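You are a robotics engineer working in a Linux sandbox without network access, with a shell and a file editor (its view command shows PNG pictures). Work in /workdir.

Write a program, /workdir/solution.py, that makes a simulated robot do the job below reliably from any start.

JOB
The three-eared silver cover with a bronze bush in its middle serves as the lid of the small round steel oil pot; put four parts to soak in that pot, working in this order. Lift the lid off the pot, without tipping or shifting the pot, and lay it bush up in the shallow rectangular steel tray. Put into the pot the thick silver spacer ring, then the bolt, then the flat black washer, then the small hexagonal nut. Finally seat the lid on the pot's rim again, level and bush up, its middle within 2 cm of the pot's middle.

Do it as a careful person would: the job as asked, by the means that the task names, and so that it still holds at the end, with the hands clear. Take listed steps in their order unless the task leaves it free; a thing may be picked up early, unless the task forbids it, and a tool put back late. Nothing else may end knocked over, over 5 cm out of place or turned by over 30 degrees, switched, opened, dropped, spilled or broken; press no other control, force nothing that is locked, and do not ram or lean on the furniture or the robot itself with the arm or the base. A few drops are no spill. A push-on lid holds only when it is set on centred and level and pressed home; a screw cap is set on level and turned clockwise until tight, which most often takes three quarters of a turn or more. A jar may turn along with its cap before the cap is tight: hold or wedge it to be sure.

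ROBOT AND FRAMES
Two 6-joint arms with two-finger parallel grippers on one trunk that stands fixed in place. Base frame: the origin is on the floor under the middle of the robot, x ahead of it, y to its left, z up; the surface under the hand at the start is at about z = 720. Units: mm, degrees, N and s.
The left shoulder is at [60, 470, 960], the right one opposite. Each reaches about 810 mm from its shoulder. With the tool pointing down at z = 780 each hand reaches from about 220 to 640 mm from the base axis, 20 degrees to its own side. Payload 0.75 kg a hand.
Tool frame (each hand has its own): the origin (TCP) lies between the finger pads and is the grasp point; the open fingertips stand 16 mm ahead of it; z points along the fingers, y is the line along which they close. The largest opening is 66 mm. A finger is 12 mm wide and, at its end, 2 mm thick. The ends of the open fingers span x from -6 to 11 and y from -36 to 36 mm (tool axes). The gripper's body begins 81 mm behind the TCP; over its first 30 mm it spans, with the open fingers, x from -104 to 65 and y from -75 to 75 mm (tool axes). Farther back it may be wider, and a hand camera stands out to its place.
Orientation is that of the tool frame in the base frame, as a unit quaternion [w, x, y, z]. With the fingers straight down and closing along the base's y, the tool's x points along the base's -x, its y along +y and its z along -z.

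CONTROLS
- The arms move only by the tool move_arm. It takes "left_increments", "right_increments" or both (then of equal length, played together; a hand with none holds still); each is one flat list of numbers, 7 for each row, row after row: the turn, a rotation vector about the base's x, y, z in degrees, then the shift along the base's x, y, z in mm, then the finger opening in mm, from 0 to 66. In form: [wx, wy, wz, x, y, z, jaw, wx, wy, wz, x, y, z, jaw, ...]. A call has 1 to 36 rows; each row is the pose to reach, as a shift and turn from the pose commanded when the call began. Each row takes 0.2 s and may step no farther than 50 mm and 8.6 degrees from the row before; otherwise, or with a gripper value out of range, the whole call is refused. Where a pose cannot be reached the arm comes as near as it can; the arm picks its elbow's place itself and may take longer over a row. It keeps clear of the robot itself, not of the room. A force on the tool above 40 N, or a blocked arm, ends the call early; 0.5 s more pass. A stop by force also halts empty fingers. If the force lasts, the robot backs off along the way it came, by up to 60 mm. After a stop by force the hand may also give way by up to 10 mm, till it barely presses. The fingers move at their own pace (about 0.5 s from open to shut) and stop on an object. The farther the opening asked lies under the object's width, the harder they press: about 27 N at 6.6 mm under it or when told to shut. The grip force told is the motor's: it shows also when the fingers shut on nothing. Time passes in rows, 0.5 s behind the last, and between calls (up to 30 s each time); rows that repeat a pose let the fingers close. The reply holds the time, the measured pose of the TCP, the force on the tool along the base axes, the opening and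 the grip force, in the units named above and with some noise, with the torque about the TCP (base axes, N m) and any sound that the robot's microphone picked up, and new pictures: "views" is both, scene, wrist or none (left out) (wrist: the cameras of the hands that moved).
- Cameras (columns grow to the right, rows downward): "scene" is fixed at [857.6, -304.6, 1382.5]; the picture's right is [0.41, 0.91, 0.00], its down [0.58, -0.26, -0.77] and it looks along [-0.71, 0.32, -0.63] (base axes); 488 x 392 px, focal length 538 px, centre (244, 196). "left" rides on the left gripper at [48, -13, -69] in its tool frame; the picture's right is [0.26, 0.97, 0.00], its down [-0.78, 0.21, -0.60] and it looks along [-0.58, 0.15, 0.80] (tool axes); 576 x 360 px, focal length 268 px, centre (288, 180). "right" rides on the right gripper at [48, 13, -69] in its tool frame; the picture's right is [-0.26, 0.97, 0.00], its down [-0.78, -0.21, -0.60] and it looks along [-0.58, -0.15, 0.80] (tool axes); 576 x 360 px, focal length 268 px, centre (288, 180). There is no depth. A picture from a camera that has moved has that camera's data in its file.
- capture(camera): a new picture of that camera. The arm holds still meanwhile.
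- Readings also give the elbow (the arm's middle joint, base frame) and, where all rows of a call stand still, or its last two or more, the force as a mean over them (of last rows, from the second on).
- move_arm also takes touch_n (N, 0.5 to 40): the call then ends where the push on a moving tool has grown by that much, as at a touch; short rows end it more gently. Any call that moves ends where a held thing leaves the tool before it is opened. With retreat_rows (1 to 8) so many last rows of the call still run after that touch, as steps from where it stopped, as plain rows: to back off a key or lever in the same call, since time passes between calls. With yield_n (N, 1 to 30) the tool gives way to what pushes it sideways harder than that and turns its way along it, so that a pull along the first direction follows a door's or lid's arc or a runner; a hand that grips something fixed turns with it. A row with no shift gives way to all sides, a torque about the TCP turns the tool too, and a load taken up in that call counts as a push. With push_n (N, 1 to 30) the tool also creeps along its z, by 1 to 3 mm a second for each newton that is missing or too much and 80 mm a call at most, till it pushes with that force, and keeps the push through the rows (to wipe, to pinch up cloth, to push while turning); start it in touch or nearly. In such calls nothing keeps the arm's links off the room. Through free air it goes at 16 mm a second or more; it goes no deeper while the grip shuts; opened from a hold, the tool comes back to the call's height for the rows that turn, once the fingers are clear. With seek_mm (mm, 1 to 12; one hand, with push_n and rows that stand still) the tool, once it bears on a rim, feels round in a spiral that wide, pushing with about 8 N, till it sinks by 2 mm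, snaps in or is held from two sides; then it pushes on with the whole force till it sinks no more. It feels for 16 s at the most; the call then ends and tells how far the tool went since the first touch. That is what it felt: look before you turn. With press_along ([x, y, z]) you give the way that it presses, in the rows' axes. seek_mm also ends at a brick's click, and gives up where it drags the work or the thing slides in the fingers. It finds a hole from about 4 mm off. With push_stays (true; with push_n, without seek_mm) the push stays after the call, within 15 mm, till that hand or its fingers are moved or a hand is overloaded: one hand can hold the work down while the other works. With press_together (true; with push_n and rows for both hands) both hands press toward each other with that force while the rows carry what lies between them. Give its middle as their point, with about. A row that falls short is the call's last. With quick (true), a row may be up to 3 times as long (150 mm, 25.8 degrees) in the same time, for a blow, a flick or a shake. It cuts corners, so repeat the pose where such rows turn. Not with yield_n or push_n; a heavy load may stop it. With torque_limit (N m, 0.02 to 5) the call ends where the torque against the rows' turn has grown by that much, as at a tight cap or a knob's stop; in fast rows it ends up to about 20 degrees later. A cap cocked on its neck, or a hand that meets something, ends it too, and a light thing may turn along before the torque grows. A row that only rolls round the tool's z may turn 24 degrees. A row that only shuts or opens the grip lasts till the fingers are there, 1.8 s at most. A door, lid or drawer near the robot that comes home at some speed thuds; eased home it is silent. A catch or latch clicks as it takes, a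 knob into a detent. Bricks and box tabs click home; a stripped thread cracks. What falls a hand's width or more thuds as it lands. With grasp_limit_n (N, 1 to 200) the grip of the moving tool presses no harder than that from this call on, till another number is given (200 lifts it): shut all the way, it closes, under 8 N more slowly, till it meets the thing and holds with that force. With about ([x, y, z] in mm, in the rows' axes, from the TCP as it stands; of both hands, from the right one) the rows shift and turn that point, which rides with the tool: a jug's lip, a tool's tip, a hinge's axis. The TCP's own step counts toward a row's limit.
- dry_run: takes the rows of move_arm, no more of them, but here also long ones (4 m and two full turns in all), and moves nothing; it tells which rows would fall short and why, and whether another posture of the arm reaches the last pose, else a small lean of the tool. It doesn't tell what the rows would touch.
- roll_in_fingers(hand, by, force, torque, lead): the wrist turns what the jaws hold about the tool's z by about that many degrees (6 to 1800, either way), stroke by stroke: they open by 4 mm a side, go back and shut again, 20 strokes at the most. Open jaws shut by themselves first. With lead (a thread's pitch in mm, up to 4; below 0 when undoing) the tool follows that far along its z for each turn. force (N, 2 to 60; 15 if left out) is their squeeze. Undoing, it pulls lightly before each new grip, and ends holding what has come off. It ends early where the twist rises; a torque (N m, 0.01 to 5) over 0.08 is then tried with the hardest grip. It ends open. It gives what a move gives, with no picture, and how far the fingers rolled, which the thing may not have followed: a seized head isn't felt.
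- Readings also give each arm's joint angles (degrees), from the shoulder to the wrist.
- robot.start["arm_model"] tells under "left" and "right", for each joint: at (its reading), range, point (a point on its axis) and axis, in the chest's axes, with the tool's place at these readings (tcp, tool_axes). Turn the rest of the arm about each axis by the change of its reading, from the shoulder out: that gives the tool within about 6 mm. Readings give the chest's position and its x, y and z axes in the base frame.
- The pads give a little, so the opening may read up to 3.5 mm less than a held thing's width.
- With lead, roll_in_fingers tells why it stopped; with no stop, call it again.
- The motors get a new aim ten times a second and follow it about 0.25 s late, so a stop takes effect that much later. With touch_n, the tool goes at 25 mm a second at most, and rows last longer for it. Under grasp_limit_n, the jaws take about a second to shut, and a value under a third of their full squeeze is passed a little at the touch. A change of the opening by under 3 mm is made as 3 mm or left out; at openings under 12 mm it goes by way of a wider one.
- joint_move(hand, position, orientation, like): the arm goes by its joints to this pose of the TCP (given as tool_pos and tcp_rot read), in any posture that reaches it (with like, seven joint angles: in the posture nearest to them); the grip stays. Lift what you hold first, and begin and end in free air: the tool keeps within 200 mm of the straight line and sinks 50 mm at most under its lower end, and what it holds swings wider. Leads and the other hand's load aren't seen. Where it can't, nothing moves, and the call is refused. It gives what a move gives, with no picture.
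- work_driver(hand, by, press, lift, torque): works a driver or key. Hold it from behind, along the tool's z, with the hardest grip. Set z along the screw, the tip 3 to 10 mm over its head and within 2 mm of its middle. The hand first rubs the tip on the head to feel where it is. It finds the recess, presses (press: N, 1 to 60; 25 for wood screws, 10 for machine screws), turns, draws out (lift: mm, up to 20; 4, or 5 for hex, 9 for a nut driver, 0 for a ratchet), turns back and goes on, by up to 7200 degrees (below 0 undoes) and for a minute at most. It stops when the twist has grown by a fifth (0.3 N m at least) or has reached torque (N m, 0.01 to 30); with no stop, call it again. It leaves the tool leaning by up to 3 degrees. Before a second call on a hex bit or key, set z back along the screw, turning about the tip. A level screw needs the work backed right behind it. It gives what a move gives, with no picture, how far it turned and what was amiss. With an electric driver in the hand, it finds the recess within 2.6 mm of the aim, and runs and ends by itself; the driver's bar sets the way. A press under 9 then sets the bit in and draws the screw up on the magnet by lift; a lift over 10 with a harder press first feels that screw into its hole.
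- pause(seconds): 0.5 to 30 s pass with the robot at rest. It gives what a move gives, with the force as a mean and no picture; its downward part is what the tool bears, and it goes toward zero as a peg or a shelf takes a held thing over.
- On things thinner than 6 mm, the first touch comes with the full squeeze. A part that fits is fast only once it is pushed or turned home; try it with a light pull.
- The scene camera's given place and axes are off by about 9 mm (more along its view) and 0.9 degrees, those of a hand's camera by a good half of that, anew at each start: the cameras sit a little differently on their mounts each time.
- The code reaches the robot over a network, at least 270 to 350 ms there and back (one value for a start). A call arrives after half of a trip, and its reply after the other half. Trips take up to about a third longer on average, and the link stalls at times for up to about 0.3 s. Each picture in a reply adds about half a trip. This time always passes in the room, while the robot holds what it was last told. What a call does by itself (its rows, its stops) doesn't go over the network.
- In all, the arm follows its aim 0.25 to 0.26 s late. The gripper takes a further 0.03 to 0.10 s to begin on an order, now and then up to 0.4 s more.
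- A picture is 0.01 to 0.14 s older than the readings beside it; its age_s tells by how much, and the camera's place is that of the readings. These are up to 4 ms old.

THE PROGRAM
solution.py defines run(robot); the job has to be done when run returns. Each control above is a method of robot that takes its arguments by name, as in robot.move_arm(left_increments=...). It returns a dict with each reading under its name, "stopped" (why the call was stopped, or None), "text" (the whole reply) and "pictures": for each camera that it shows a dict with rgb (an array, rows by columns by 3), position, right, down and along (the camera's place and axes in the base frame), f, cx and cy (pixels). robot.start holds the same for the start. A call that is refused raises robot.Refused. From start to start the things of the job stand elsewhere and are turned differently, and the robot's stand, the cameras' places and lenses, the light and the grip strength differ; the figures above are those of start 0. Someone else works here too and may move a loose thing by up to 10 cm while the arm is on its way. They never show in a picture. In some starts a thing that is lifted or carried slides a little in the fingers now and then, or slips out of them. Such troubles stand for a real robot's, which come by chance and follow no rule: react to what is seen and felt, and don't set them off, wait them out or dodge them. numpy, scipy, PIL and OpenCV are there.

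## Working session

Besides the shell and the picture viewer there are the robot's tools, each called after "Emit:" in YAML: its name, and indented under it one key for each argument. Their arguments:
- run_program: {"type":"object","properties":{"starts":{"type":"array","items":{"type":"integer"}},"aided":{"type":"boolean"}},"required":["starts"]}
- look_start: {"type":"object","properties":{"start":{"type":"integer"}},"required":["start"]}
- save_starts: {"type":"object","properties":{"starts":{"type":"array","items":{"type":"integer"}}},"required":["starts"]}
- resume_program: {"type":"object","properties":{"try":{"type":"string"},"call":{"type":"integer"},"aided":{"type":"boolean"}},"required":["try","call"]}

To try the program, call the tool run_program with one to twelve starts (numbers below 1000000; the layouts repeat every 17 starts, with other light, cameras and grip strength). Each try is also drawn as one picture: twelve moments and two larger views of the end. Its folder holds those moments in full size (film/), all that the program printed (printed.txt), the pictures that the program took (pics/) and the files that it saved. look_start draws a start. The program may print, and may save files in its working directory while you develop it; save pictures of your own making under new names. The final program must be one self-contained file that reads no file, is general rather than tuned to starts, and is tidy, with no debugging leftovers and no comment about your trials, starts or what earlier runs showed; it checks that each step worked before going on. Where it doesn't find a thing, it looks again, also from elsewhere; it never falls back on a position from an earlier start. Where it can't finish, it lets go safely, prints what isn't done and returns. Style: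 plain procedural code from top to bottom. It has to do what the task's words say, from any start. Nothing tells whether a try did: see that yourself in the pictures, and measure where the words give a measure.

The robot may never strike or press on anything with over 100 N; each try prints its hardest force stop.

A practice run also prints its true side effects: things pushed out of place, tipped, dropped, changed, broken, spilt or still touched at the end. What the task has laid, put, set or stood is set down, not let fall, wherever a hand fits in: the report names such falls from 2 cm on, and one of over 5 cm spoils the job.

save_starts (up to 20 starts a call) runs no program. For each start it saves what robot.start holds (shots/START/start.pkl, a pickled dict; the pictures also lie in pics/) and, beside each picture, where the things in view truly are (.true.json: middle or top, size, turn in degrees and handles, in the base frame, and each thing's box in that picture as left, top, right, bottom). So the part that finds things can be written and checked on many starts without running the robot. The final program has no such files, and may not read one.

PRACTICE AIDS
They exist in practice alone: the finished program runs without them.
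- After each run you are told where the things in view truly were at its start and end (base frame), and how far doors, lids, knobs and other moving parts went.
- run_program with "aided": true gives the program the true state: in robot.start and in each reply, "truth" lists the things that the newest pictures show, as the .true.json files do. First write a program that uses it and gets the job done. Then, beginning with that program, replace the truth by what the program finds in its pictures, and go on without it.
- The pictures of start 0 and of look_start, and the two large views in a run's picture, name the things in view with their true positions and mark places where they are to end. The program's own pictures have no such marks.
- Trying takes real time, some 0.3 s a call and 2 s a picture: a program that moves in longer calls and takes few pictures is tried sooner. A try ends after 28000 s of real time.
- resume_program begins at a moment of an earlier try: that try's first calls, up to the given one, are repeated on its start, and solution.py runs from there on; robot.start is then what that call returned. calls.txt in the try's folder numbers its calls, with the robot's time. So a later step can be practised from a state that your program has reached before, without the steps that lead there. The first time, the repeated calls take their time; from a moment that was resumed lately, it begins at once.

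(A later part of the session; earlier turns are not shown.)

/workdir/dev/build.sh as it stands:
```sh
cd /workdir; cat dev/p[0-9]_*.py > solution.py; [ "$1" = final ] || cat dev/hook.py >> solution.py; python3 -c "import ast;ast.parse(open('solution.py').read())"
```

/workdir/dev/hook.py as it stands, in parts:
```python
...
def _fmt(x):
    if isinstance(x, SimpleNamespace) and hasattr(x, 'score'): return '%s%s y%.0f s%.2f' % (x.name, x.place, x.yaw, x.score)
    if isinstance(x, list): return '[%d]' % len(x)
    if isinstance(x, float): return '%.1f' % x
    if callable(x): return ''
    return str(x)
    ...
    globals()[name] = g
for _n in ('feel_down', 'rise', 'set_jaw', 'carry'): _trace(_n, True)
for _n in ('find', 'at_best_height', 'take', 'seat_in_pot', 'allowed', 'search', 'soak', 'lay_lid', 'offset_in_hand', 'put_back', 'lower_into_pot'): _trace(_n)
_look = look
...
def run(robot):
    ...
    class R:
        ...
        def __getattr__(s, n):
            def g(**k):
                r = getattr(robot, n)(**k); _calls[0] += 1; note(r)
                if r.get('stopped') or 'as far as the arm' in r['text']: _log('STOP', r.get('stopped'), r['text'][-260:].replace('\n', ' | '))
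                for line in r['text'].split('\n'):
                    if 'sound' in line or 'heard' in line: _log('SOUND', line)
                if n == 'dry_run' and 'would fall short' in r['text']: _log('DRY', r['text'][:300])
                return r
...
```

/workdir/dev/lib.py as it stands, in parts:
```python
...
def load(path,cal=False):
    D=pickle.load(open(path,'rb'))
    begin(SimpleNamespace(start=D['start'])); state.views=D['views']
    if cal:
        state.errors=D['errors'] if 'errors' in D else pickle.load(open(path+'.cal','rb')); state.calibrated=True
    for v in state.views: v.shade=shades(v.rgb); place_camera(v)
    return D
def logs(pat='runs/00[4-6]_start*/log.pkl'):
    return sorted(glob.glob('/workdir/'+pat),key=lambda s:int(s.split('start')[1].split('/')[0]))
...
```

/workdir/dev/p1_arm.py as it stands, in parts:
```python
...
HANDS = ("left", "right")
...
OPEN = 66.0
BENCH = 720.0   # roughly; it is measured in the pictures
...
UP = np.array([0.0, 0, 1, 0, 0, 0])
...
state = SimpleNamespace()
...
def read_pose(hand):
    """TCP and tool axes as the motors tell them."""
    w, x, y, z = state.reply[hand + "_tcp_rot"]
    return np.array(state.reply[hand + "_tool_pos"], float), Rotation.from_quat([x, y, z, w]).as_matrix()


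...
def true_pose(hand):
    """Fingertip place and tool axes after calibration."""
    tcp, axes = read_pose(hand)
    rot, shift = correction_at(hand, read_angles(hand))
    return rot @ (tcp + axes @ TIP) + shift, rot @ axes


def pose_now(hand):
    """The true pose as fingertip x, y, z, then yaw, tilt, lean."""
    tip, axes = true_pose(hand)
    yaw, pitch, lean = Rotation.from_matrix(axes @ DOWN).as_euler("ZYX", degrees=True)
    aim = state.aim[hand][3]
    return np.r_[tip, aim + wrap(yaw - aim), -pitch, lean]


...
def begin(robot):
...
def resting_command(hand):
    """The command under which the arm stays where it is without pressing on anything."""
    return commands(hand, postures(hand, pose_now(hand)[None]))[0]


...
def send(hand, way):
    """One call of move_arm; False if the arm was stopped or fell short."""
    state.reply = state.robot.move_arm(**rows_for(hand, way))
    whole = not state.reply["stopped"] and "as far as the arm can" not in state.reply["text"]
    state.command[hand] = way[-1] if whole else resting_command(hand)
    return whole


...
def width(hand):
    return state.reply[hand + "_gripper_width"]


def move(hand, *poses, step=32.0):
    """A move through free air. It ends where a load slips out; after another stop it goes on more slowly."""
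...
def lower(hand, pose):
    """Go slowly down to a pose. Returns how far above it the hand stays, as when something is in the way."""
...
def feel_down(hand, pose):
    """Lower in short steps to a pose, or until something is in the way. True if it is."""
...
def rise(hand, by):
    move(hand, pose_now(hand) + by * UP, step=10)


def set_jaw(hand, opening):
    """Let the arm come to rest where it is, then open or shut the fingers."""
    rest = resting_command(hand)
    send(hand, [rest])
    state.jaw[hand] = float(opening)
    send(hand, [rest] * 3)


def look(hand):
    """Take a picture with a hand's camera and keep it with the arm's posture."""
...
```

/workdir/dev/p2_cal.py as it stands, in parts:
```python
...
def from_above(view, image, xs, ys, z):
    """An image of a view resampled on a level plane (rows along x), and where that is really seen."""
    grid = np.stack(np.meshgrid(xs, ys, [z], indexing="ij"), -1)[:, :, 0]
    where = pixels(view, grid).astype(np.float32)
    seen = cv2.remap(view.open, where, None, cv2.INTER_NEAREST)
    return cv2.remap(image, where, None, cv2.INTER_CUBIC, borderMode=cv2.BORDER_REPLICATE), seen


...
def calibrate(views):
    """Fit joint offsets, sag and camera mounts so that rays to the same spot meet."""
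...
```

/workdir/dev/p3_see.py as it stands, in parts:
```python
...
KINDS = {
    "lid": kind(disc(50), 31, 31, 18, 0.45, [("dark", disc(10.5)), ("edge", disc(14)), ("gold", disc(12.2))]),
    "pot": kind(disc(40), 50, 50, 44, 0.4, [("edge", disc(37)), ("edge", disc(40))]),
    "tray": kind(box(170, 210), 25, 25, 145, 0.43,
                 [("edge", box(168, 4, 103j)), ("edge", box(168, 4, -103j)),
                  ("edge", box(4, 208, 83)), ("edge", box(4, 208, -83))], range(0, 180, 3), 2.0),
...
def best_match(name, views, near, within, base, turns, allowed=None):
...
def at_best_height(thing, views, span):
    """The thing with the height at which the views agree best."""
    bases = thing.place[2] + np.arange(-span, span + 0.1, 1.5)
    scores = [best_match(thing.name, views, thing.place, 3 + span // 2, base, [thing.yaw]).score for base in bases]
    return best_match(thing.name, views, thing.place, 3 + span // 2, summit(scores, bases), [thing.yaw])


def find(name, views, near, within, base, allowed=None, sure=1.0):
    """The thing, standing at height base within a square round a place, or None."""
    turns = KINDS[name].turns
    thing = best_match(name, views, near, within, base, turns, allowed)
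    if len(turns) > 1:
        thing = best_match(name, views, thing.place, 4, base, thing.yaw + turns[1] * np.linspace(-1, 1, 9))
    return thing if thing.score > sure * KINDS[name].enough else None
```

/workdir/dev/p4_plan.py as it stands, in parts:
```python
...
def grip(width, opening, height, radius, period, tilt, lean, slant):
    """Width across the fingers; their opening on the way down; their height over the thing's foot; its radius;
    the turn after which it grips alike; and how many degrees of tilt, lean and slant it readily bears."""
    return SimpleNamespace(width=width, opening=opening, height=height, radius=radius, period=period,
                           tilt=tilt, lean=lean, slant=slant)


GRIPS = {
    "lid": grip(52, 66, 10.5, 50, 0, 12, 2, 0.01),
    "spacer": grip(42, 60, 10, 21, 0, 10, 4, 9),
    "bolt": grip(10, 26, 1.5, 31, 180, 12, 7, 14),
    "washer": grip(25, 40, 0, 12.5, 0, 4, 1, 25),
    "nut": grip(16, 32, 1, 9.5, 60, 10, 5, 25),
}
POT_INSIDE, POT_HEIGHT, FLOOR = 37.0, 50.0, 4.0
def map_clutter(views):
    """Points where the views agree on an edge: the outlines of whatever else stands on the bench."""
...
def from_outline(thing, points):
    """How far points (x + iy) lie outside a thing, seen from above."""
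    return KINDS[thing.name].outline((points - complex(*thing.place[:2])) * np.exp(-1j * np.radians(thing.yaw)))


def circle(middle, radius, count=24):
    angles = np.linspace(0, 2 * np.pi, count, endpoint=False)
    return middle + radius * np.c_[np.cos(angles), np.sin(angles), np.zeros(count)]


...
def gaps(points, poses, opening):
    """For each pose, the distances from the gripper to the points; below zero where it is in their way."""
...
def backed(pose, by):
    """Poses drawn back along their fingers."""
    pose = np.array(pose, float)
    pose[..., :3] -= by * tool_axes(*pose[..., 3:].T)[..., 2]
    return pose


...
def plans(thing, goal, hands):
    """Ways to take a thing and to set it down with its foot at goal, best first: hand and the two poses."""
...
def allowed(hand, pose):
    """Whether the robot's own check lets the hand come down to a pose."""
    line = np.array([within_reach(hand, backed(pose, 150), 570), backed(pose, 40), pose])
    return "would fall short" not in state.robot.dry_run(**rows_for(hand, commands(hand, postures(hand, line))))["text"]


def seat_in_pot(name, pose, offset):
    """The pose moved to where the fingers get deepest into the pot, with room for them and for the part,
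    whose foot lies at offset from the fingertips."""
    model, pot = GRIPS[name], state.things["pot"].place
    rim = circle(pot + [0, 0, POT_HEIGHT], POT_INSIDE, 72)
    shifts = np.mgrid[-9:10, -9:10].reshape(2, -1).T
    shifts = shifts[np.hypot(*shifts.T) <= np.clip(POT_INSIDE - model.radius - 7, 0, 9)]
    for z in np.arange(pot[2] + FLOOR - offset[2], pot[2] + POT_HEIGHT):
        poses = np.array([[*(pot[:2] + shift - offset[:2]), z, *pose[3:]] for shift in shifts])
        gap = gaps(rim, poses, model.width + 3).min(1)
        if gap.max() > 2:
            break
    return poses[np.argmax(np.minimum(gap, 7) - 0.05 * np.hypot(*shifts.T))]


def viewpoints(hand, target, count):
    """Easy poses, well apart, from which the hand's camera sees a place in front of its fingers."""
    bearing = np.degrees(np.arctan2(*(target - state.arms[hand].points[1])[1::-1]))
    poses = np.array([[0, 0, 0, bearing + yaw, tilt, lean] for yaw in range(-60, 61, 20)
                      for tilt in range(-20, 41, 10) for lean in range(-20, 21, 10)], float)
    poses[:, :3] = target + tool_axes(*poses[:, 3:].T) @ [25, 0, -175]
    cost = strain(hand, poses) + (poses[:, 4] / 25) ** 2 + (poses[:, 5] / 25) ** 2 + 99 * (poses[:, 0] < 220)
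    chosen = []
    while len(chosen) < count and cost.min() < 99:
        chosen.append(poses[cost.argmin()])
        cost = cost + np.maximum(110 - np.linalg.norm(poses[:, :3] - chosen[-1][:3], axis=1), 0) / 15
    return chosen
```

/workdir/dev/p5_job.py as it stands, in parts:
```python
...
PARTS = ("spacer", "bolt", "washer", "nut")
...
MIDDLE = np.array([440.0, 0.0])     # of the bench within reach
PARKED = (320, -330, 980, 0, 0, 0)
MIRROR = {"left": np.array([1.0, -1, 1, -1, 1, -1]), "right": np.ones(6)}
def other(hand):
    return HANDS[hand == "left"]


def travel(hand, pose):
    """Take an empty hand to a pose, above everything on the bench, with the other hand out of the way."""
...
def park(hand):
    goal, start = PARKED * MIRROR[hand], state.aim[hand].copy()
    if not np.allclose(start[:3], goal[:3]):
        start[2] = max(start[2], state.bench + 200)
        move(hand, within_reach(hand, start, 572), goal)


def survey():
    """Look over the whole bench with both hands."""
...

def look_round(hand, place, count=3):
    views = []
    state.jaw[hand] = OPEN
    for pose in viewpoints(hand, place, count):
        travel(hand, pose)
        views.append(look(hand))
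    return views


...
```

```bash
cd /workdir && cp -r dev dev_bak1 && python3 - <<'E'
import re
s=open('dev/p1_arm.py').read()
s=s.replace('''    whole = not state.reply["stopped"] and "as far as the arm can" not in state.reply["text"]
    state.command[hand] = way[-1] if whole else resting_command(hand)
    return whole
''','''    if state.reply["stopped"]:
        state.command[hand] = read_pose(hand)
        return False
    whole = "as far as the arm can" not in state.reply["text"]
    state.command[hand] = way[-1] if whole else resting_command(hand)
    return whole
''')
open('dev/p1_arm.py','w').write(s)

s=open('dev/p4_plan.py').read()
s=s.replace('grip(52, 66, 10.5,','grip(52, 66, 11.5,').replace('grip(42, 60, 10,','grip(42, 60, 8,').replace('grip(10, 26, 1.5,','grip(10, 26, 2.5,').replace('grip(25, 40, 0,','grip(25, 40, 2,').replace('grip(16, 32, 1,','grip(16, 32, 2,')
a=s.index('def seat_in_pot'); b=s.index('def viewpoints')
s=s[:a]+'''def seat_in_pot(name, pose, hang):
    """The pose moved to where the fingers get deepest into the pot, with room for them and for the part."""
    model, pot = GRIPS[name], state.things["pot"].place
    rim = circle(pot + [0, 0, POT_HEIGHT], POT_INSIDE, 72)
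    shifts = np.mgrid[-9:10, -9:10].reshape(2, -1).T
    shifts = shifts[np.hypot(*shifts.T) <= np.clip(POT_INSIDE - model.radius - 8, 0, 9)]
    for z in np.arange(pot[2] + FLOOR + hang, pot[2] + POT_HEIGHT):
        poses = np.array([[*(pot[:2] + shift), z, *pose[3:]] for shift in shifts])
        gap = gaps(rim, poses, model.width + 3).min(1)
        if gap.max() > 2:
            break
    return poses[np.argmax(np.minimum(gap, 7) - 0.05 * np.hypot(*shifts.T))]


'''+s[b:]
open('dev/p4_plan.py','w').write(s)

s=open('dev/p5_job.py').read()
head=s[:s.index('def look_round')]
s=head+'''def look_round(place, count=3):
    """Pictures of a place from several sides, by the nearer hand."""
    hand, views = HANDS[int(place[1] < 0)], []
    state.jaw[hand] = OPEN
    for pose in viewpoints(hand, place, count):
        travel(hand, pose)
        views.append(look(hand))
    return views


def watch(hand, place):
    """A picture of a place from the side, by the hand that is out of the way."""
    pose = PARKED * MIRROR[hand]
    out = (place - pose[:3])[:2]
    apart = min(np.hypot(*out), 260)
    pose[:3] = *(place[:2] - apart * out / np.hypot(*out)), state.bench + 230
    pose[3] = np.degrees(np.arctan2(out[1], out[0]))
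    pose[4] = np.degrees(np.arctan2(apart, pose[2] - place[2])) - 25
    move(hand, pose)
    return look(hand)


def clear_of(*names):
    """A test for points (x + iy) that lie outside these things."""
    return lambda points: np.min([from_outline(state.things[name], points) for name in names], 0) > 0


def spot(name, views, near, within):
    """A thing as the views show it within a square round a place, wherever it can stand; or None."""
    if name == "lid":
        found = [find(name, views, near, within, state.bench + base) for base in (POT_HEIGHT, FLOOR)]
        lid = max(filter(None, found), key=lambda thing: thing.score, default=None)
        return lid and at_best_height(lid, views, 12)
    if name in PARTS:
        return (find(name, views, near, within, state.bench, clear_of("tray", "pot", "lid"))
                or find(name, views, near, within, state.bench + FLOOR, clear_of("pot", "lid")))
    return find(name, views, near, within, state.bench)


def seek(name, near):
    """Look for a thing again: round a place, then all over the bench. True if it is found."""
    thing = spot(name, look_round(near), near, 130) or spot(name, survey(), MIDDLE, 450)
    if thing:
        note(thing)
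    return bool(thing)


def search(name, near):
    if not seek(name, near):
        raise RuntimeError(f"the {name} is nowhere to be seen")


def note(thing):
    """Keep where a thing is. Until the pot is opened, a lid that lies high up also tells where the pot is."""
    state.things[thing.name] = thing
    if thing.name == "lid" and not state.opened and thing.place[2] > state.bench + POT_HEIGHT - 15:
        state.things["pot"] = SimpleNamespace(name="pot", place=np.r_[thing.place[:2], state.bench], yaw=0.0)


def take_stock():
    """Calibrate arms and cameras on the bench itself, then find the job's things and the clutter."""
    views = survey()
    calibrate(views)
    calibrate(views)
    for name in ("lid", "tray", *PARTS):
        thing = spot(name, views, MIDDLE, 450)
        if not thing:
            views = survey()
            thing = spot(name, views, MIDDLE, 450)
        if not thing:
            raise RuntimeError(f"the {name} is nowhere to be seen")
        if name == "lid":
            state.bench = thing.place[2] - POT_HEIGHT
        note(thing)
    state.clutter = map_clutter(views)


def holds(hand, name):
    return -5.5 < width(hand) - GRIPS[name].width < 3.5


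def close_in(hand, name, pose):
    """Bring the open fingers over a thing, looking twice. Returns the corrected pose of the grip, or None."""
    model, known = GRIPS[name], state.things[name]
    state.jaw[hand] = model.opening
    travel(hand, backed(pose, 85))
    move(hand, backed(pose, 55), step=10)
    seen = find(name, [look(hand)], known.place, 30, known.place[2], sure=0.75)
    if not seen:
        return None
    turned = (seen.yaw - known.yaw + model.period / 2) % model.period - model.period / 2 if model.period else 0
    if name == "nut" and abs(turned) > 12:      # from close by, its facets can pass for its sides
        seen.yaw, turned = known.yaw, 0
    if np.linalg.norm(seen.place - known.place) > 10 or abs(turned) > 12:
        return None
    move(hand, backed(pose + np.r_[seen.place - known.place, turned, 0, 0], 22), step=10)
    seen = best_match(name, [look(hand)], seen.place, 2, seen.place[2], [seen.yaw])
    if seen.score < 0.55 * KINDS[name].enough:
        return None
    note(seen)
    return pose + np.r_[seen.place - known.place, turned, 0, 0]


def take(hand, name, pose):
    """Grip a thing and lift it a little. True if the hand holds it."""
    corner = 4.5 * abs(np.sin(np.radians(pose[4]))) + GRIPS[name].width / 2 * abs(np.sin(np.radians(pose[5])))
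    pose = close_in(hand, name, pose + corner * UP)
    if pose is None or lower(hand, pose) > 5:
        return False
    if name == "washer":
        feel_down(hand, pose - 10 * UP)
    set_jaw(hand, 0)
    gripped = pose_now(hand)
    state.held = SimpleNamespace(hand=hand, name=name, pose=gripped, hang=gripped[2] - state.things[name].place[2])
    if holds(hand, name):
        rise(hand, 15)
    return holds(hand, name)


def pick_up(name, goal):
    """Take a thing so that it can go to goal. Returns the hand and its pose at the goal."""
    for _ in range(5):
        for hand, take_pose, put_pose in plans(state.things[name], goal, HANDS)[:40]:
            park(other(hand))
            if allowed(hand, take_pose) and allowed(hand, put_pose):
                break
        else:
            raise RuntimeError(f"the {name} is out of reach")
        if take(hand, name, take_pose):
            return hand, put_pose
        let_go(hand, GRIPS[name].opening)
        search(name, state.things[name].place)
    raise RuntimeError(f"the {name} can't be gripped")


def let_go(hand, opening):
    set_jaw(hand, opening)
    state.held = None
    rise(hand, 50)


def carry(hand, name, pose, clear=22):
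    """Bring the held thing over a pose, clear of all that stands under its way. True if it is still held."""
    start, end = state.aim[hand].copy(), pose.copy()
    under = cdist(state.clutter[:, :2], np.linspace(start[:2], end[:2], 30)).min(1) < GRIPS[name].radius + 20
    start[2] = end[2] = np.max(state.clutter[under, 2], initial=state.bench + POT_HEIGHT) + clear + state.held.hang
    if holds(hand, name):
        move(hand, start, end, step=22)
    return holds(hand, name)


def set_down(hand, name, pose):
    """Lower the held thing until it rests. True if it does so at about the height of the pose."""
    touched = lower(hand, pose + 7 * UP) > 4 or feel_down(hand, pose - 13 * UP)
    return touched and holds(hand, name) and true_pose(hand)[0][2] - pose[2] < 10


def put_back():
    """Lay the held thing down where it was taken. Returns where it is now, also if it has slipped out."""
    hand, name, pose = state.held.hand, state.held.name, state.held.pose
    if holds(hand, name):
        rise(hand, 15)
    if carry(hand, name, pose):
        set_down(hand, name, pose)
    place = np.r_[true_pose(hand)[0][:2], state.bench]
    let_go(hand, GRIPS[name].opening)
    return place


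def lower_lid(hand, pose, onto, goal, slack):
    """Make sure that the tray or pot is still there, and lower the held lid onto it. True if it rests."""
    seen = find(onto, [watch(other(hand), goal)], goal, 30, state.bench, sure=0.5)
    if not seen or np.linalg.norm((seen.place - goal)[:2]) > slack:
        return False
    tip = true_pose(hand)[0]
    lid = find("lid", [look(hand)], tip, 14, tip[2] - state.held.hang, sure=0.6)
    offset = lid.place - tip if lid else [0, 0, -state.held.hang]
    return set_down(hand, "lid", np.r_[goal - offset, pose[3:]])


def lay_lid(onto, height, slack):
    """Lay the lid on the middle of the tray or of the pot, level and within slack of that middle."""
    for _ in range(5):
        goal = state.things[onto].place + [0, 0, height]
        hand, pose = pick_up("lid", goal)
        state.opened = True
        if carry(hand, "lid", pose, 45 if onto == "pot" else 22) and lower_lid(hand, pose, onto, goal, slack):
            let_go(hand, OPEN)
            search("lid", goal)
        else:
            search("lid", put_back())
            search(onto, goal)
        miss = state.things["lid"].place - state.things[onto].place - [0, 0, height]
        if np.hypot(*miss[:2]) < slack and abs(miss[2]) < 4:
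            return
    raise RuntimeError(f"the lid doesn't come to rest on the {onto}")


def look_into_pot():
    """Find the open pot, and return two pictures of its inside."""
    for _ in range(3):
        place = state.things["pot"].place
        views = look_round(place + [0, 0, 20], 2)
        pot = find("pot", views, place, 12, state.bench)
        if pot:
            note(pot)
            xs, ys = pot.place[:2, None] + np.arange(-POT_INSIDE, POT_INSIDE + 1)
            return [from_above(view, view.shade, xs, ys, state.bench + 20)[0][..., 0] for view in views]
        search("pot", place)
    raise RuntimeError("the pot can't be looked into")


def gained(before, after):
    """Whether something new shows between two sets of pictures of the pot's inside."""
    ticks, near, area = np.arange(-POT_INSIDE, POT_INSIDE + 1), np.ones((3, 3)), 0
    inside = np.hypot(ticks[:, None], ticks) < POT_INSIDE - 4
    for old, new in zip(before, after):
        new = new - np.median((new - old)[inside])
        area += np.count_nonzero(inside & (np.maximum(new - cv2.dilate(old, near), cv2.erode(old, near) - new) > 0.15))
    return area > 40


def lower_into_pot(hand, name, pose):
    """From above the pot, lower the held part as far into it as it goes. True if it is well below the rim."""
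    pot, hang, rim = state.things["pot"].place, state.held.hang, state.bench + POT_HEIGHT
    seen = find("pot", [look(hand)], pot, 25, state.bench, sure=0.5)
    if not seen or np.linalg.norm(seen.place - pot) > 8:
        return False
    note(seen)
    pose = seat_in_pot(name, pose, hang)
    if lower(hand, np.r_[pose[:2], rim + hang + 3, pose[3:]]) < 5:
        feel_down(hand, pose)
    return holds(hand, name) and true_pose(hand)[0][2] - hang < rim - 6


def soak(name):
    """Put a part into the pot."""
    before = look_into_pot()
    for _ in range(5):
        hand, pose = pick_up(name, state.things["pot"].place + [0, 0, 20])
        lowered = carry(hand, name, pose) and lower_into_pot(hand, name, pose)
        if lowered:
            let_go(hand, GRIPS[name].width + 4)
        place = state.things["pot"].place if lowered else put_back()
        after = look_into_pot()
        shows = gained(before, after)
        if (lowered and shows) or not seek(name, place):
            if not (lowered or shows):
                raise RuntimeError(f"the {name} is nowhere to be seen")
            del state.things[name]
            return
        before = after
    raise RuntimeError(f"the {name} doesn't go into the pot")


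def withdraw(robot):
    """Lay down whatever is still held and take both hands clear."""
    try:
        if state.held:
            put_back()
        for hand in HANDS:
            park(hand)
    except (RuntimeError, robot.Refused) as trouble:
        print(f"The hands are not clear: {trouble}.")


def run(robot):
    begin(robot)
    state.bench, state.things, state.opened, state.held = BENCH, {}, False, None
    left_to_do = ["lay the lid in the tray", *(f"put the {name} into the pot" for name in PARTS), "seat the lid"]
    try:
        take_stock()
        lay_lid("tray", FLOOR, 20)
        left_to_do.pop(0)
        for name in PARTS:
            soak(name)
            left_to_do.pop(0)
        lay_lid("pot", POT_HEIGHT, 7)
        print("The four parts are in the pot and the lid is back on it.")
    except (RuntimeError, robot.Refused) as trouble:
        print(f"Stopped: {trouble}. Not done: {'; '.join(left_to_do)}.")
    withdraw(robot)
'''
open('dev/p5_job.py','w').write(s)

s=open('dev/hook.py').read()
s=s.replace("    if isinstance(x, list): return","    if isinstance(x, SimpleNamespace): return 'view'\n    if isinstance(x, list): return")
s=s.replace("('find', 'at_best_height', 'take', 'seat_in_pot', 'allowed', 'search', 'soak', 'lay_lid', 'offset_in_hand', 'put_back', 'lower_into_pot')","('find', 'at_best_height', 'close_in', 'take', 'seat_in_pot', 'allowed', 'seek', 'soak', 'lay_lid', 'lower_lid', 'set_down', 'put_back', 'lower_into_pot', 'gained')")
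s=s.replace("for _n in ('feel_down', 'rise',","for _n in ('lower', 'feel_down', 'rise',")
s=s.replace("r.get('stopped'), r['text'][-260:].replace('\\n', ' | '))","r.get('stopped') or r['text'][-200:].replace('\\n', ' | '))")
open('dev/hook.py','w').write(s)
E
bash dev/build.sh && cat > dev/t23.py <<'E'
exec(open('/workdir/dev/lib.py').read())
rows=[]
for p in logs('runs/012_start[13]/log.pkl'):
    D=load(p,True); V=state.views; state.bench=b=D['bench']; prev=None; ims=[]
    for i,v in enumerate(V):
        if v.tag=='look_round' and V[i-1].tag=='lower_into_pot':
            W=V[i:i+2]; pot=find('pot',W,D['things']['pot'].place,12,b)
            xs, ys = pot.place[:2, None] + np.arange(-POT_INSIDE, POT_INSIDE + 1)
            cur=[from_above(view, view.shade, xs, ys, state.bench + 20)[0][..., 0] for view in W]
            if prev:
                ticks, near = np.arange(-POT_INSIDE, POT_INSIDE + 1), np.ones((3, 3))
                inside = np.hypot(ticks[:, None], ticks) < POT_INSIDE - 4; o=[]
                for old,new in zip(prev,cur):
                    new = new - np.median((new - old)[inside]); d=np.maximum(new - cv2.dilate(old, near), cv2.erode(old, near) - new)*inside
                    o.append([int((d>t).sum()) for t in (.1,.15,.25)]); ims.append(np.vstack([(new*128+170).clip(0,255),(d>.15)*255]))
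                print(p[-19:-8],i,o)
            prev=cur
    rows.append(np.hstack(ims))
cv2.imwrite('/workdir/m.png',cv2.resize(np.vstack(rows).astype(np.uint8),None,fx=2.4,fy=2.4))
E
python3 dev/t23.py
```

```text
/012_start1 45 [[445, 397, 300], [1327, 1169, 877]]
/012_start1 50 [[230, 121, 52], [998, 908, 655]]
/012_start1 55 [[313, 238, 152], [344, 261, 157]]
/012_start3 35 [[533, 418, 266], [638, 547, 426]]
/012_start3 40 [[558, 441, 283], [617, 542, 397]]
/012_start3 45 [[304, 230, 153], [258, 190, 124]]
```

View /workdir/m.png

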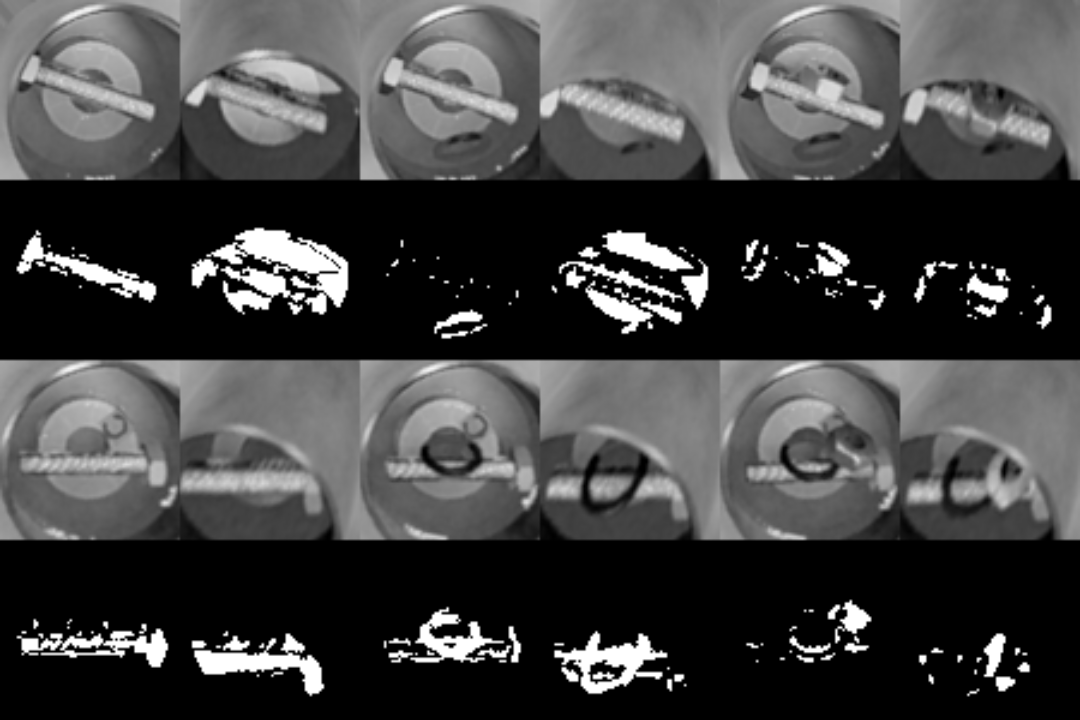

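```bash
cd /workdir && python3 - <<'E'
s=open('dev/p5_job.py').read()
s=s.replace('''    """Find the open pot, and return two pictures of its inside."""
    for _ in range(3):
        place = state.things["pot"].place
        views = look_round(place + [0, 0, 20], 2)
''','''    """Find the open pot and return two pictures of its inside, from the same places as long as it isn't moved."""
    for _ in range(3):
        place = state.things["pot"].place
        if np.linalg.norm(place - state.pot_seen_at) > 12:
            state.pot_seen_at = place
        views = look_round(state.pot_seen_at + [0, 0, 20], 2)
''')
s=s.replace('''    state.bench, state.things, state.opened, state.held = BENCH, {}, False, None
''','''    state.bench, state.things, state.opened, state.held, state.pot_seen_at = BENCH, {}, False, None, np.zeros(3)
''')
open('dev/p5_job.py','w').write(s)
E
cat > dev/brief.sh <<'E'
# brief.sh RUN [width] [lines]: the notable lines of each trace
for d in $(ls -d /workdir/runs/$1_start* | sort -t t -k3 -n); do echo "== $(basename $d) $(tail -n1 $d/trace.txt | cut -c1-10)"; grep -E "MOVED|STOP|SOUND|DRY|close_in.*None|put_back|(take|lower_lid|set_down|seek|lower_into_pot|gained|carry) .*-> False" $d/trace.txt | cut -c1-${2:-150} | head -${3:-10}; tail -n 3 $d/printed.txt 2>/dev/null | grep -v "The four parts"; done
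E
bash dev/build.sh
```

```text
(no output)
```

Emit:
run_program:
  starts: [17,21,28,30]
  aided: true

```text
start 17: the program ran to its end; ended at 178 s after 71 calls; force stops 0; side effects: end cover is still touched; picture: runs/013_start17/film.png
truly, at the start (base frame, mm): bearing end cover middle [400.0, -40.0, 780.0], turned -90.0 degrees; steel drip tray top [313.0, 227.0, 723.0], turned 7.0 degrees; steel spacer middle [325.0, -94.0, 728.0], turned 87.0 degrees; assembly oil pot middle [400.0, -40.0, 745.0], turned -90.0 degrees; bolt middle [327.0, -323.0, 729.0], turned -76.0 degrees; black steel washer middle [262.0, -214.0, 721.0], turned 49.0 degrees; nut middle [289.0, 69.0, 724.0], turned -73.0 degrees; gauge power key middle [578.0, -330.0, 855.0], slid to -0.0 (shut 0.0, open 2.0); bronze bush middle [400.0, -40.0, 791.0], slid to 0.0 (shut 0.0, open 11.0); gauge lifting lever middle [595.0, -374.0, 858.0], turned to -0.0 degrees (shut 0.0, open 60.0); gauge plunger middle [590.0, -330.0, 801.0], slid to -0.0 (shut 0.0, open 37.0); black clamp lever middle [530.0, 29.0, 794.0], turned to 0.0 degrees (shut 0.0, open 90.0); steel drip tray middle [313.0, 227.0, 732.0], turned 7.0 degrees; red air valve middle [546.0, 170.0, 794.0], turned to 90.0 degrees (shut 0.0, open 90.0)
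truly, at the end (base frame, mm): bearing end cover middle [387.0, -5.0, 783.0], turned -92.0 degrees; steel drip tray top [313.0, 227.0, 723.0], turned 7.0 degrees; steel spacer middle [325.0, -94.0, 728.0], turned 87.0 degrees; assembly oil pot middle [400.0, -40.0, 745.0], turned -90.0 degrees; bolt middle [327.0, -323.0, 729.0], turned -76.0 degrees; black steel washer middle [262.0, -214.0, 721.0], turned 49.0 degrees; nut middle [289.0, 69.0, 724.0], turned -73.0 degrees; bronze bush middle [387.0, -5.0, 794.0], slid to 0.0 (shut 0.0, open 11.0); black clamp lever middle [530.0, 29.0, 794.0], turned to 0.0 degrees (shut 0.0, open 90.0); red air valve middle [546.0, 170.0, 794.0], turned to 90.0 degrees (shut 0.0, open 90.0); steel drip tray middle [313.0, 227.0, 732.0], turned 7.0 degrees; taper roller bearing middle [510.0, 280.0, 735.0], turned 0.0 degrees; bearing outer ring middle [605.0, 278.0, 732.0], turned -90.0 degrees; gauge plunger middle [590.0, -330.0, 801.0], slid to -0.0 (shut 0.0, open 37.0); taper roller bearing middle [510.0, 360.0, 735.0], turned -30.0 degrees; blue parts tray middle [560.0, 400.0, 729.0], turned -90.0 degrees
truly, parts that move: gauge power key slides from 0 (shut) to 2 (open) mm: -0 at the start, -0 to -0 on the way, -0 at the end; bronze bush slides from 0 (shut) to 11 (open) mm: 0 at the start, 0 to 0 on the way, 0 at the end; gauge lifting lever turns from 0 (shut) to 60 (open) degrees: -0 at the start, -0 to -0 on the way, -0 at the end; gauge plunger slides from 0 (shut) to 37 (open) mm: -0 at the start, -0 to -0 on the way, -0 at the end; black clamp lever turns from 0 (shut) to 90 (open) degrees: 0 at the start, 0 to 0 on the way, 0 at the end; red air valve turns from 0 (shut) to 90 (open) degrees: 90 at the start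, 90 to 90 on the way, 90 at the end; plugs drawer slides from 0 (shut) to 360 (open) mm: 0 at the start, 0 to 0 on the way, 0 at the end; bolts drawer slides from 0 (shut) to 360 (open) mm: 0 at the start, 0 to 0 on the way, 0 at the end
Stopped: the left arm is stopped on its way. Not done: lay the lid in the tray; put the spacer into the pot; put the bolt into the pot; put the washer into the pot; put the nut into the pot; seat the lid.
The hands are not clear: the left arm is stopped on its way.

start 21: the program ran to its end; ended at 544 s after 236 calls; force stops 0; side effects: none; picture: runs/013_start21/film.png
truly, at the start (base frame, mm): bearing end cover middle [400.0, -86.0, 780.0], turned -90.0 degrees; steel drip tray top [288.0, 150.0, 723.0], turned -55.0 degrees; steel spacer middle [369.0, -196.0, 728.0], turned 71.0 degrees; assembly oil pot middle [400.0, -86.0, 745.0], turned -90.0 degrees; bolt middle [249.0, -168.0, 729.0], turned -143.0 degrees; black steel washer middle [326.0, -128.0, 721.0], turned 158.0 degrees; nut middle [313.0, -186.0, 724.0], turned -35.0 degrees; bronze bush middle [400.0, -86.0, 791.0], slid to 0.0 (shut 0.0, open 11.0); black clamp lever middle [530.0, -71.0, 794.0], turned to 0.0 degrees (shut 0.0, open 90.0); red air valve middle [546.0, 70.0, 794.0], turned to 90.0 degrees (shut 0.0, open 90.0); steel drip tray middle [288.0, 150.0, 732.0], turned -55.0 degrees; gauge power key middle [578.0, -430.0, 855.0], slid to -0.0 (shut 0.0, open 2.0); gauge lifting lever middle [595.0, -474.0, 858.0], turned to -0.0 degrees (shut 0.0, open 60.0); taper roller bearing middle [510.0, 234.0, 735.0], turned 0.0 degrees; gauge plunger middle [590.0, -430.0, 801.0], slid to -0.0 (shut 0.0, open 37.0); bearing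 outer ring middle [605.0, 232.0, 732.0], turned -90.0 degrees
truly, at the end (base frame, mm): bearing end cover middle [401.0, -85.0, 780.0], turned -89.0 degrees; steel drip tray top [288.0, 150.0, 723.0], turned -55.0 degrees; assembly oil pot middle [400.0, -86.0, 745.0], turned -90.0 degrees; black steel washer middle [404.0, -83.0, 751.0], turned -166.0 degrees; nut middle [402.0, -86.0, 756.0], turned -30.0 degrees; gauge power key middle [578.0, -430.0, 855.0], slid to -0.0 (shut 0.0, open 2.0); bronze bush middle [401.0, -85.0, 791.0], slid to 0.0 (shut 0.0, open 11.0); steel drip tray middle [288.0, 150.0, 732.0], turned -55.0 degrees; gauge lifting lever middle [595.0, -474.0, 858.0], turned to -0.0 degrees (shut 0.0, open 60.0); taper roller bearing middle [510.0, 234.0, 735.0], turned 0.0 degrees; gauge plunger middle [590.0, -430.0, 801.0], slid to -0.0 (shut 0.0, open 37.0); blue parts tray middle [560.0, 354.0, 729.0], turned -90.0 degrees; black clamp lever middle [530.0, -71.0, 794.0], turned to 0.0 degrees (shut 0.0, open 90.0); red air valve middle [546.0, 70.0, 794.0], turned to 90.0 degrees (shut 0.0, open 90.0); bearing outer ring middle [605.0, 232.0, 732.0], turned -90.0 degrees
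truly, parts that move: bronze bush slides from 0 (shut) to 11 (open) mm: 0 at the start, 0 to 0 on the way, 0 at the end; black clamp lever turns from 0 (shut) to 90 (open) degrees: 0 at the start, 0 to 0 on the way, 0 at the end; red air valve turns from 0 (shut) to 90 (open) degrees: 90 at the start, 90 to 90 on the way, 90 at the end; gauge power key slides from 0 (shut) to 2 (open) mm: -0 at the start, -0 to -0 on the way, -0 at the end; gauge lifting lever turns from 0 (shut) to 60 (open) degrees: -0 at the start, -0 to -0 on the way, -0 at the end; gauge plunger slides from 0 (shut) to 37 (open) mm: -0 at the start, -0 to -0 on the way, -0 at the end; bolts drawer slides from 0 (shut) to 360 (open) mm: 0 at the start, 0 to 0 on the way, 0 at the end; plugs drawer slides from 0 (shut) to 360 (open) mm: 0 at the start, 0 to 0 on the way, 0 at the end
The four parts are in the pot and the lid is back on it.

start 28: the program ran to its end; ended at 184 s after 78 calls; force stops 0; side effects: none; picture: runs/013_start28/film.png
truly, at the start (base frame, mm): bearing end cover middle [500.0, -50.0, 780.0], turned -90.0 degrees; steel drip tray top [397.0, 263.0, 723.0], turned 13.0 degrees; steel spacer middle [398.0, -234.0, 728.0], turned 93.0 degrees; assembly oil pot middle [500.0, -50.0, 745.0], turned -90.0 degrees; bolt middle [456.0, -214.0, 729.0], turned 67.0 degrees; black steel washer middle [367.0, -134.0, 721.0], turned -46.0 degrees; nut middle [435.0, -96.0, 724.0], turned -105.0 degrees; bronze bush middle [500.0, -50.0, 791.0], slid to 0.0 (shut 0.0, open 11.0); steel drip tray middle [397.0, 263.0, 732.0], turned 13.0 degrees; gauge power key middle [678.0, -380.0, 855.0], slid to -0.0 (shut 0.0, open 2.0); black clamp lever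 middle [630.0, -21.0, 794.0], turned to 0.0 degrees (shut 0.0, open 90.0); gauge lifting lever middle [695.0, -424.0, 858.0], turned to -0.0 degrees (shut 0.0, open 60.0)
truly, at the end (base frame, mm): bearing end cover middle [504.0, -52.0, 780.0], turned -84.0 degrees; steel drip tray top [397.0, 263.0, 723.0], turned 13.0 degrees; steel spacer middle [398.0, -234.0, 728.0], turned 93.0 degrees; assembly oil pot middle [500.0, -50.0, 745.0], turned -90.0 degrees; bolt middle [456.0, -214.0, 729.0], turned 67.0 degrees; black steel washer middle [367.0, -134.0, 721.0], turned -46.0 degrees; nut middle [435.0, -96.0, 724.0], turned -105.0 degrees; bronze bush middle [504.0, -52.0, 791.0], slid to 0.0 (shut 0.0, open 11.0); black clamp lever middle [630.0, -21.0, 794.0], turned to 0.0 degrees (shut 0.0, open 90.0); red air valve middle [646.0, 120.0, 794.0], turned to 90.0 degrees (shut 0.0, open 90.0); steel drip tray middle [397.0, 263.0, 732.0], turned 13.0 degrees; plugs drawer middle [436.0, 180.0, 597.0], slid to 0.0 (shut 0.0, open 360.0); taper roller bearing middle [610.0, 270.0, 735.0], turned 0.0 degrees; gauge power key middle [678.0, -380.0, 855.0], slid to -0.0 (shut 0.0, open 2.0); gauge plunger middle [690.0, -380.0, 801.0], slid to -0.0 (shut 0.0, open 37.0); bearing outer ring middle [705.0, 268.0, 732.0], turned -90.0 degrees
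truly, parts that move: bronze bush slides from 0 (shut) to 11 (open) mm: 0 at the start, 0 to 0 on the way, 0 at the end; gauge power key slides from 0 (shut) to 2 (open) mm: -0 at the start, -0 to -0 on the way, -0 at the end; black clamp lever turns from 0 (shut) to 90 (open) degrees: 0 at the start, 0 to 0 on the way, 0 at the end; gauge lifting lever turns from 0 (shut) to 60 (open) degrees: -0 at the start, -0 to -0 on the way, -0 at the end; red air valve turns from 0 (shut) to 90 (open) degrees: 90 at the start, 90 to 90 on the way, 90 at the end; bolts drawer slides from 0 (shut) to 360 (open) mm: 0 at the start, 0 to 0 on the way, 0 at the end; gauge plunger slides from 0 (shut) to 37 (open) mm: -0 at the start, -0 to -0 on the way, -0 at the end; plugs drawer slides from 0 (shut) to 360 (open) mm: 0 at the start, 0 to 0 on the way, 0 at the end
Stopped: the left arm is stopped on its way. Not done: lay the lid in the tray; put the spacer into the pot; put the bolt into the pot; put the washer into the pot; put the nut into the pot; seat the lid.
The hands are not clear: the left arm is stopped on its way.

start 30: the program ran to its end; ended at 710 s after 316 calls; force stops 0; side effects: none; picture: runs/013_start30/film.png
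truly, at the start (base frame, mm): bearing end cover middle [529.0, 34.0, 780.0], turned -135.0 degrees; steel drip tray top [558.0, 227.0, 723.0], turned 55.0 degrees; steel spacer middle [407.0, -95.0, 728.0], turned -144.0 degrees; assembly oil pot middle [529.0, 34.0, 745.0], turned -135.0 degrees; bolt middle [342.0, -153.0, 729.0], turned -102.0 degrees; black steel washer middle [411.0, 15.0, 721.0], turned -48.0 degrees; nut middle [450.0, 129.0, 724.0], turned -82.0 degrees; gauge power key middle [423.0, -324.0, 855.0], slid to -0.0 (shut 0.0, open 2.0); gauge lifting lever middle [404.0, -367.0, 858.0], turned to -0.0 degrees (shut 0.0, open 60.0); gauge plunger middle [431.0, -332.0, 801.0], slid to -0.0 (shut 0.0, open 37.0); bronze bush middle [529.0, 34.0, 791.0], slid to 0.0 (shut 0.0, open 11.0); black clamp lever middle [643.0, -36.0, 794.0], turned to 0.0 degrees (shut 0.0, open 90.0); bolts drawer middle [294.0, -110.0, 597.0], slid to 0.0 (shut 0.0, open 360.0)
truly, at the end (base frame, mm): bearing end cover middle [532.0, 32.0, 780.0], turned -139.0 degrees; steel drip tray top [558.0, 227.0, 723.0], turned 56.0 degrees; assembly oil pot middle [529.0, 34.0, 745.0], turned -135.0 degrees; gauge lifting lever middle [404.0, -367.0, 858.0], turned to -0.0 degrees (shut 0.0, open 60.0); gauge plunger middle [431.0, -332.0, 801.0], slid to -0.0 (shut 0.0, open 37.0); press ram middle [233.0, -658.0, 926.0], slid to 0.0 (shut 0.0, open 45.0); steel drip tray middle [558.0, 227.0, 732.0], turned 56.0 degrees; bronze bush middle [532.0, 32.0, 791.0], slid to 0.0 (shut 0.0, open 11.0); red degreaser wick tin middle [615.0, -516.0, 744.0], turned -135.0 degrees
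truly, parts that move: gauge power key slides from 0 (shut) to 2 (open) mm: -0 at the start, -0 to -0 on the way, -0 at the end; gauge lifting lever turns from 0 (shut) to 60 (open) degrees: -0 at the start, -0 to -0 on the way, -0 at the end; gauge plunger slides from 0 (shut) to 37 (open) mm: -0 at the start, -0 to -0 on the way, -0 at the end; bronze bush slides from 0 (shut) to 11 (open) mm: 0 at the start, 0 to 0 on the way, 0 at the end; black clamp lever turns from 0 (shut) to 90 (open) degrees: 0 at the start, 0 to 0 on the way, 0 at the end; bolts drawer slides from 0 (shut) to 360 (open) mm: 0 at the start, 0 to 0 on the way, 0 at the end; press ram slides from 0 (shut) to 45 (open) mm: 0 at the start, 0 to 0 on the way, 0 at the end; red air valve turns from 0 (shut) to 90 (open) degrees: 90 at the start, 90 to 90 on the way, 90 at the end
The four parts are in the pot and the lid is back on it.
```

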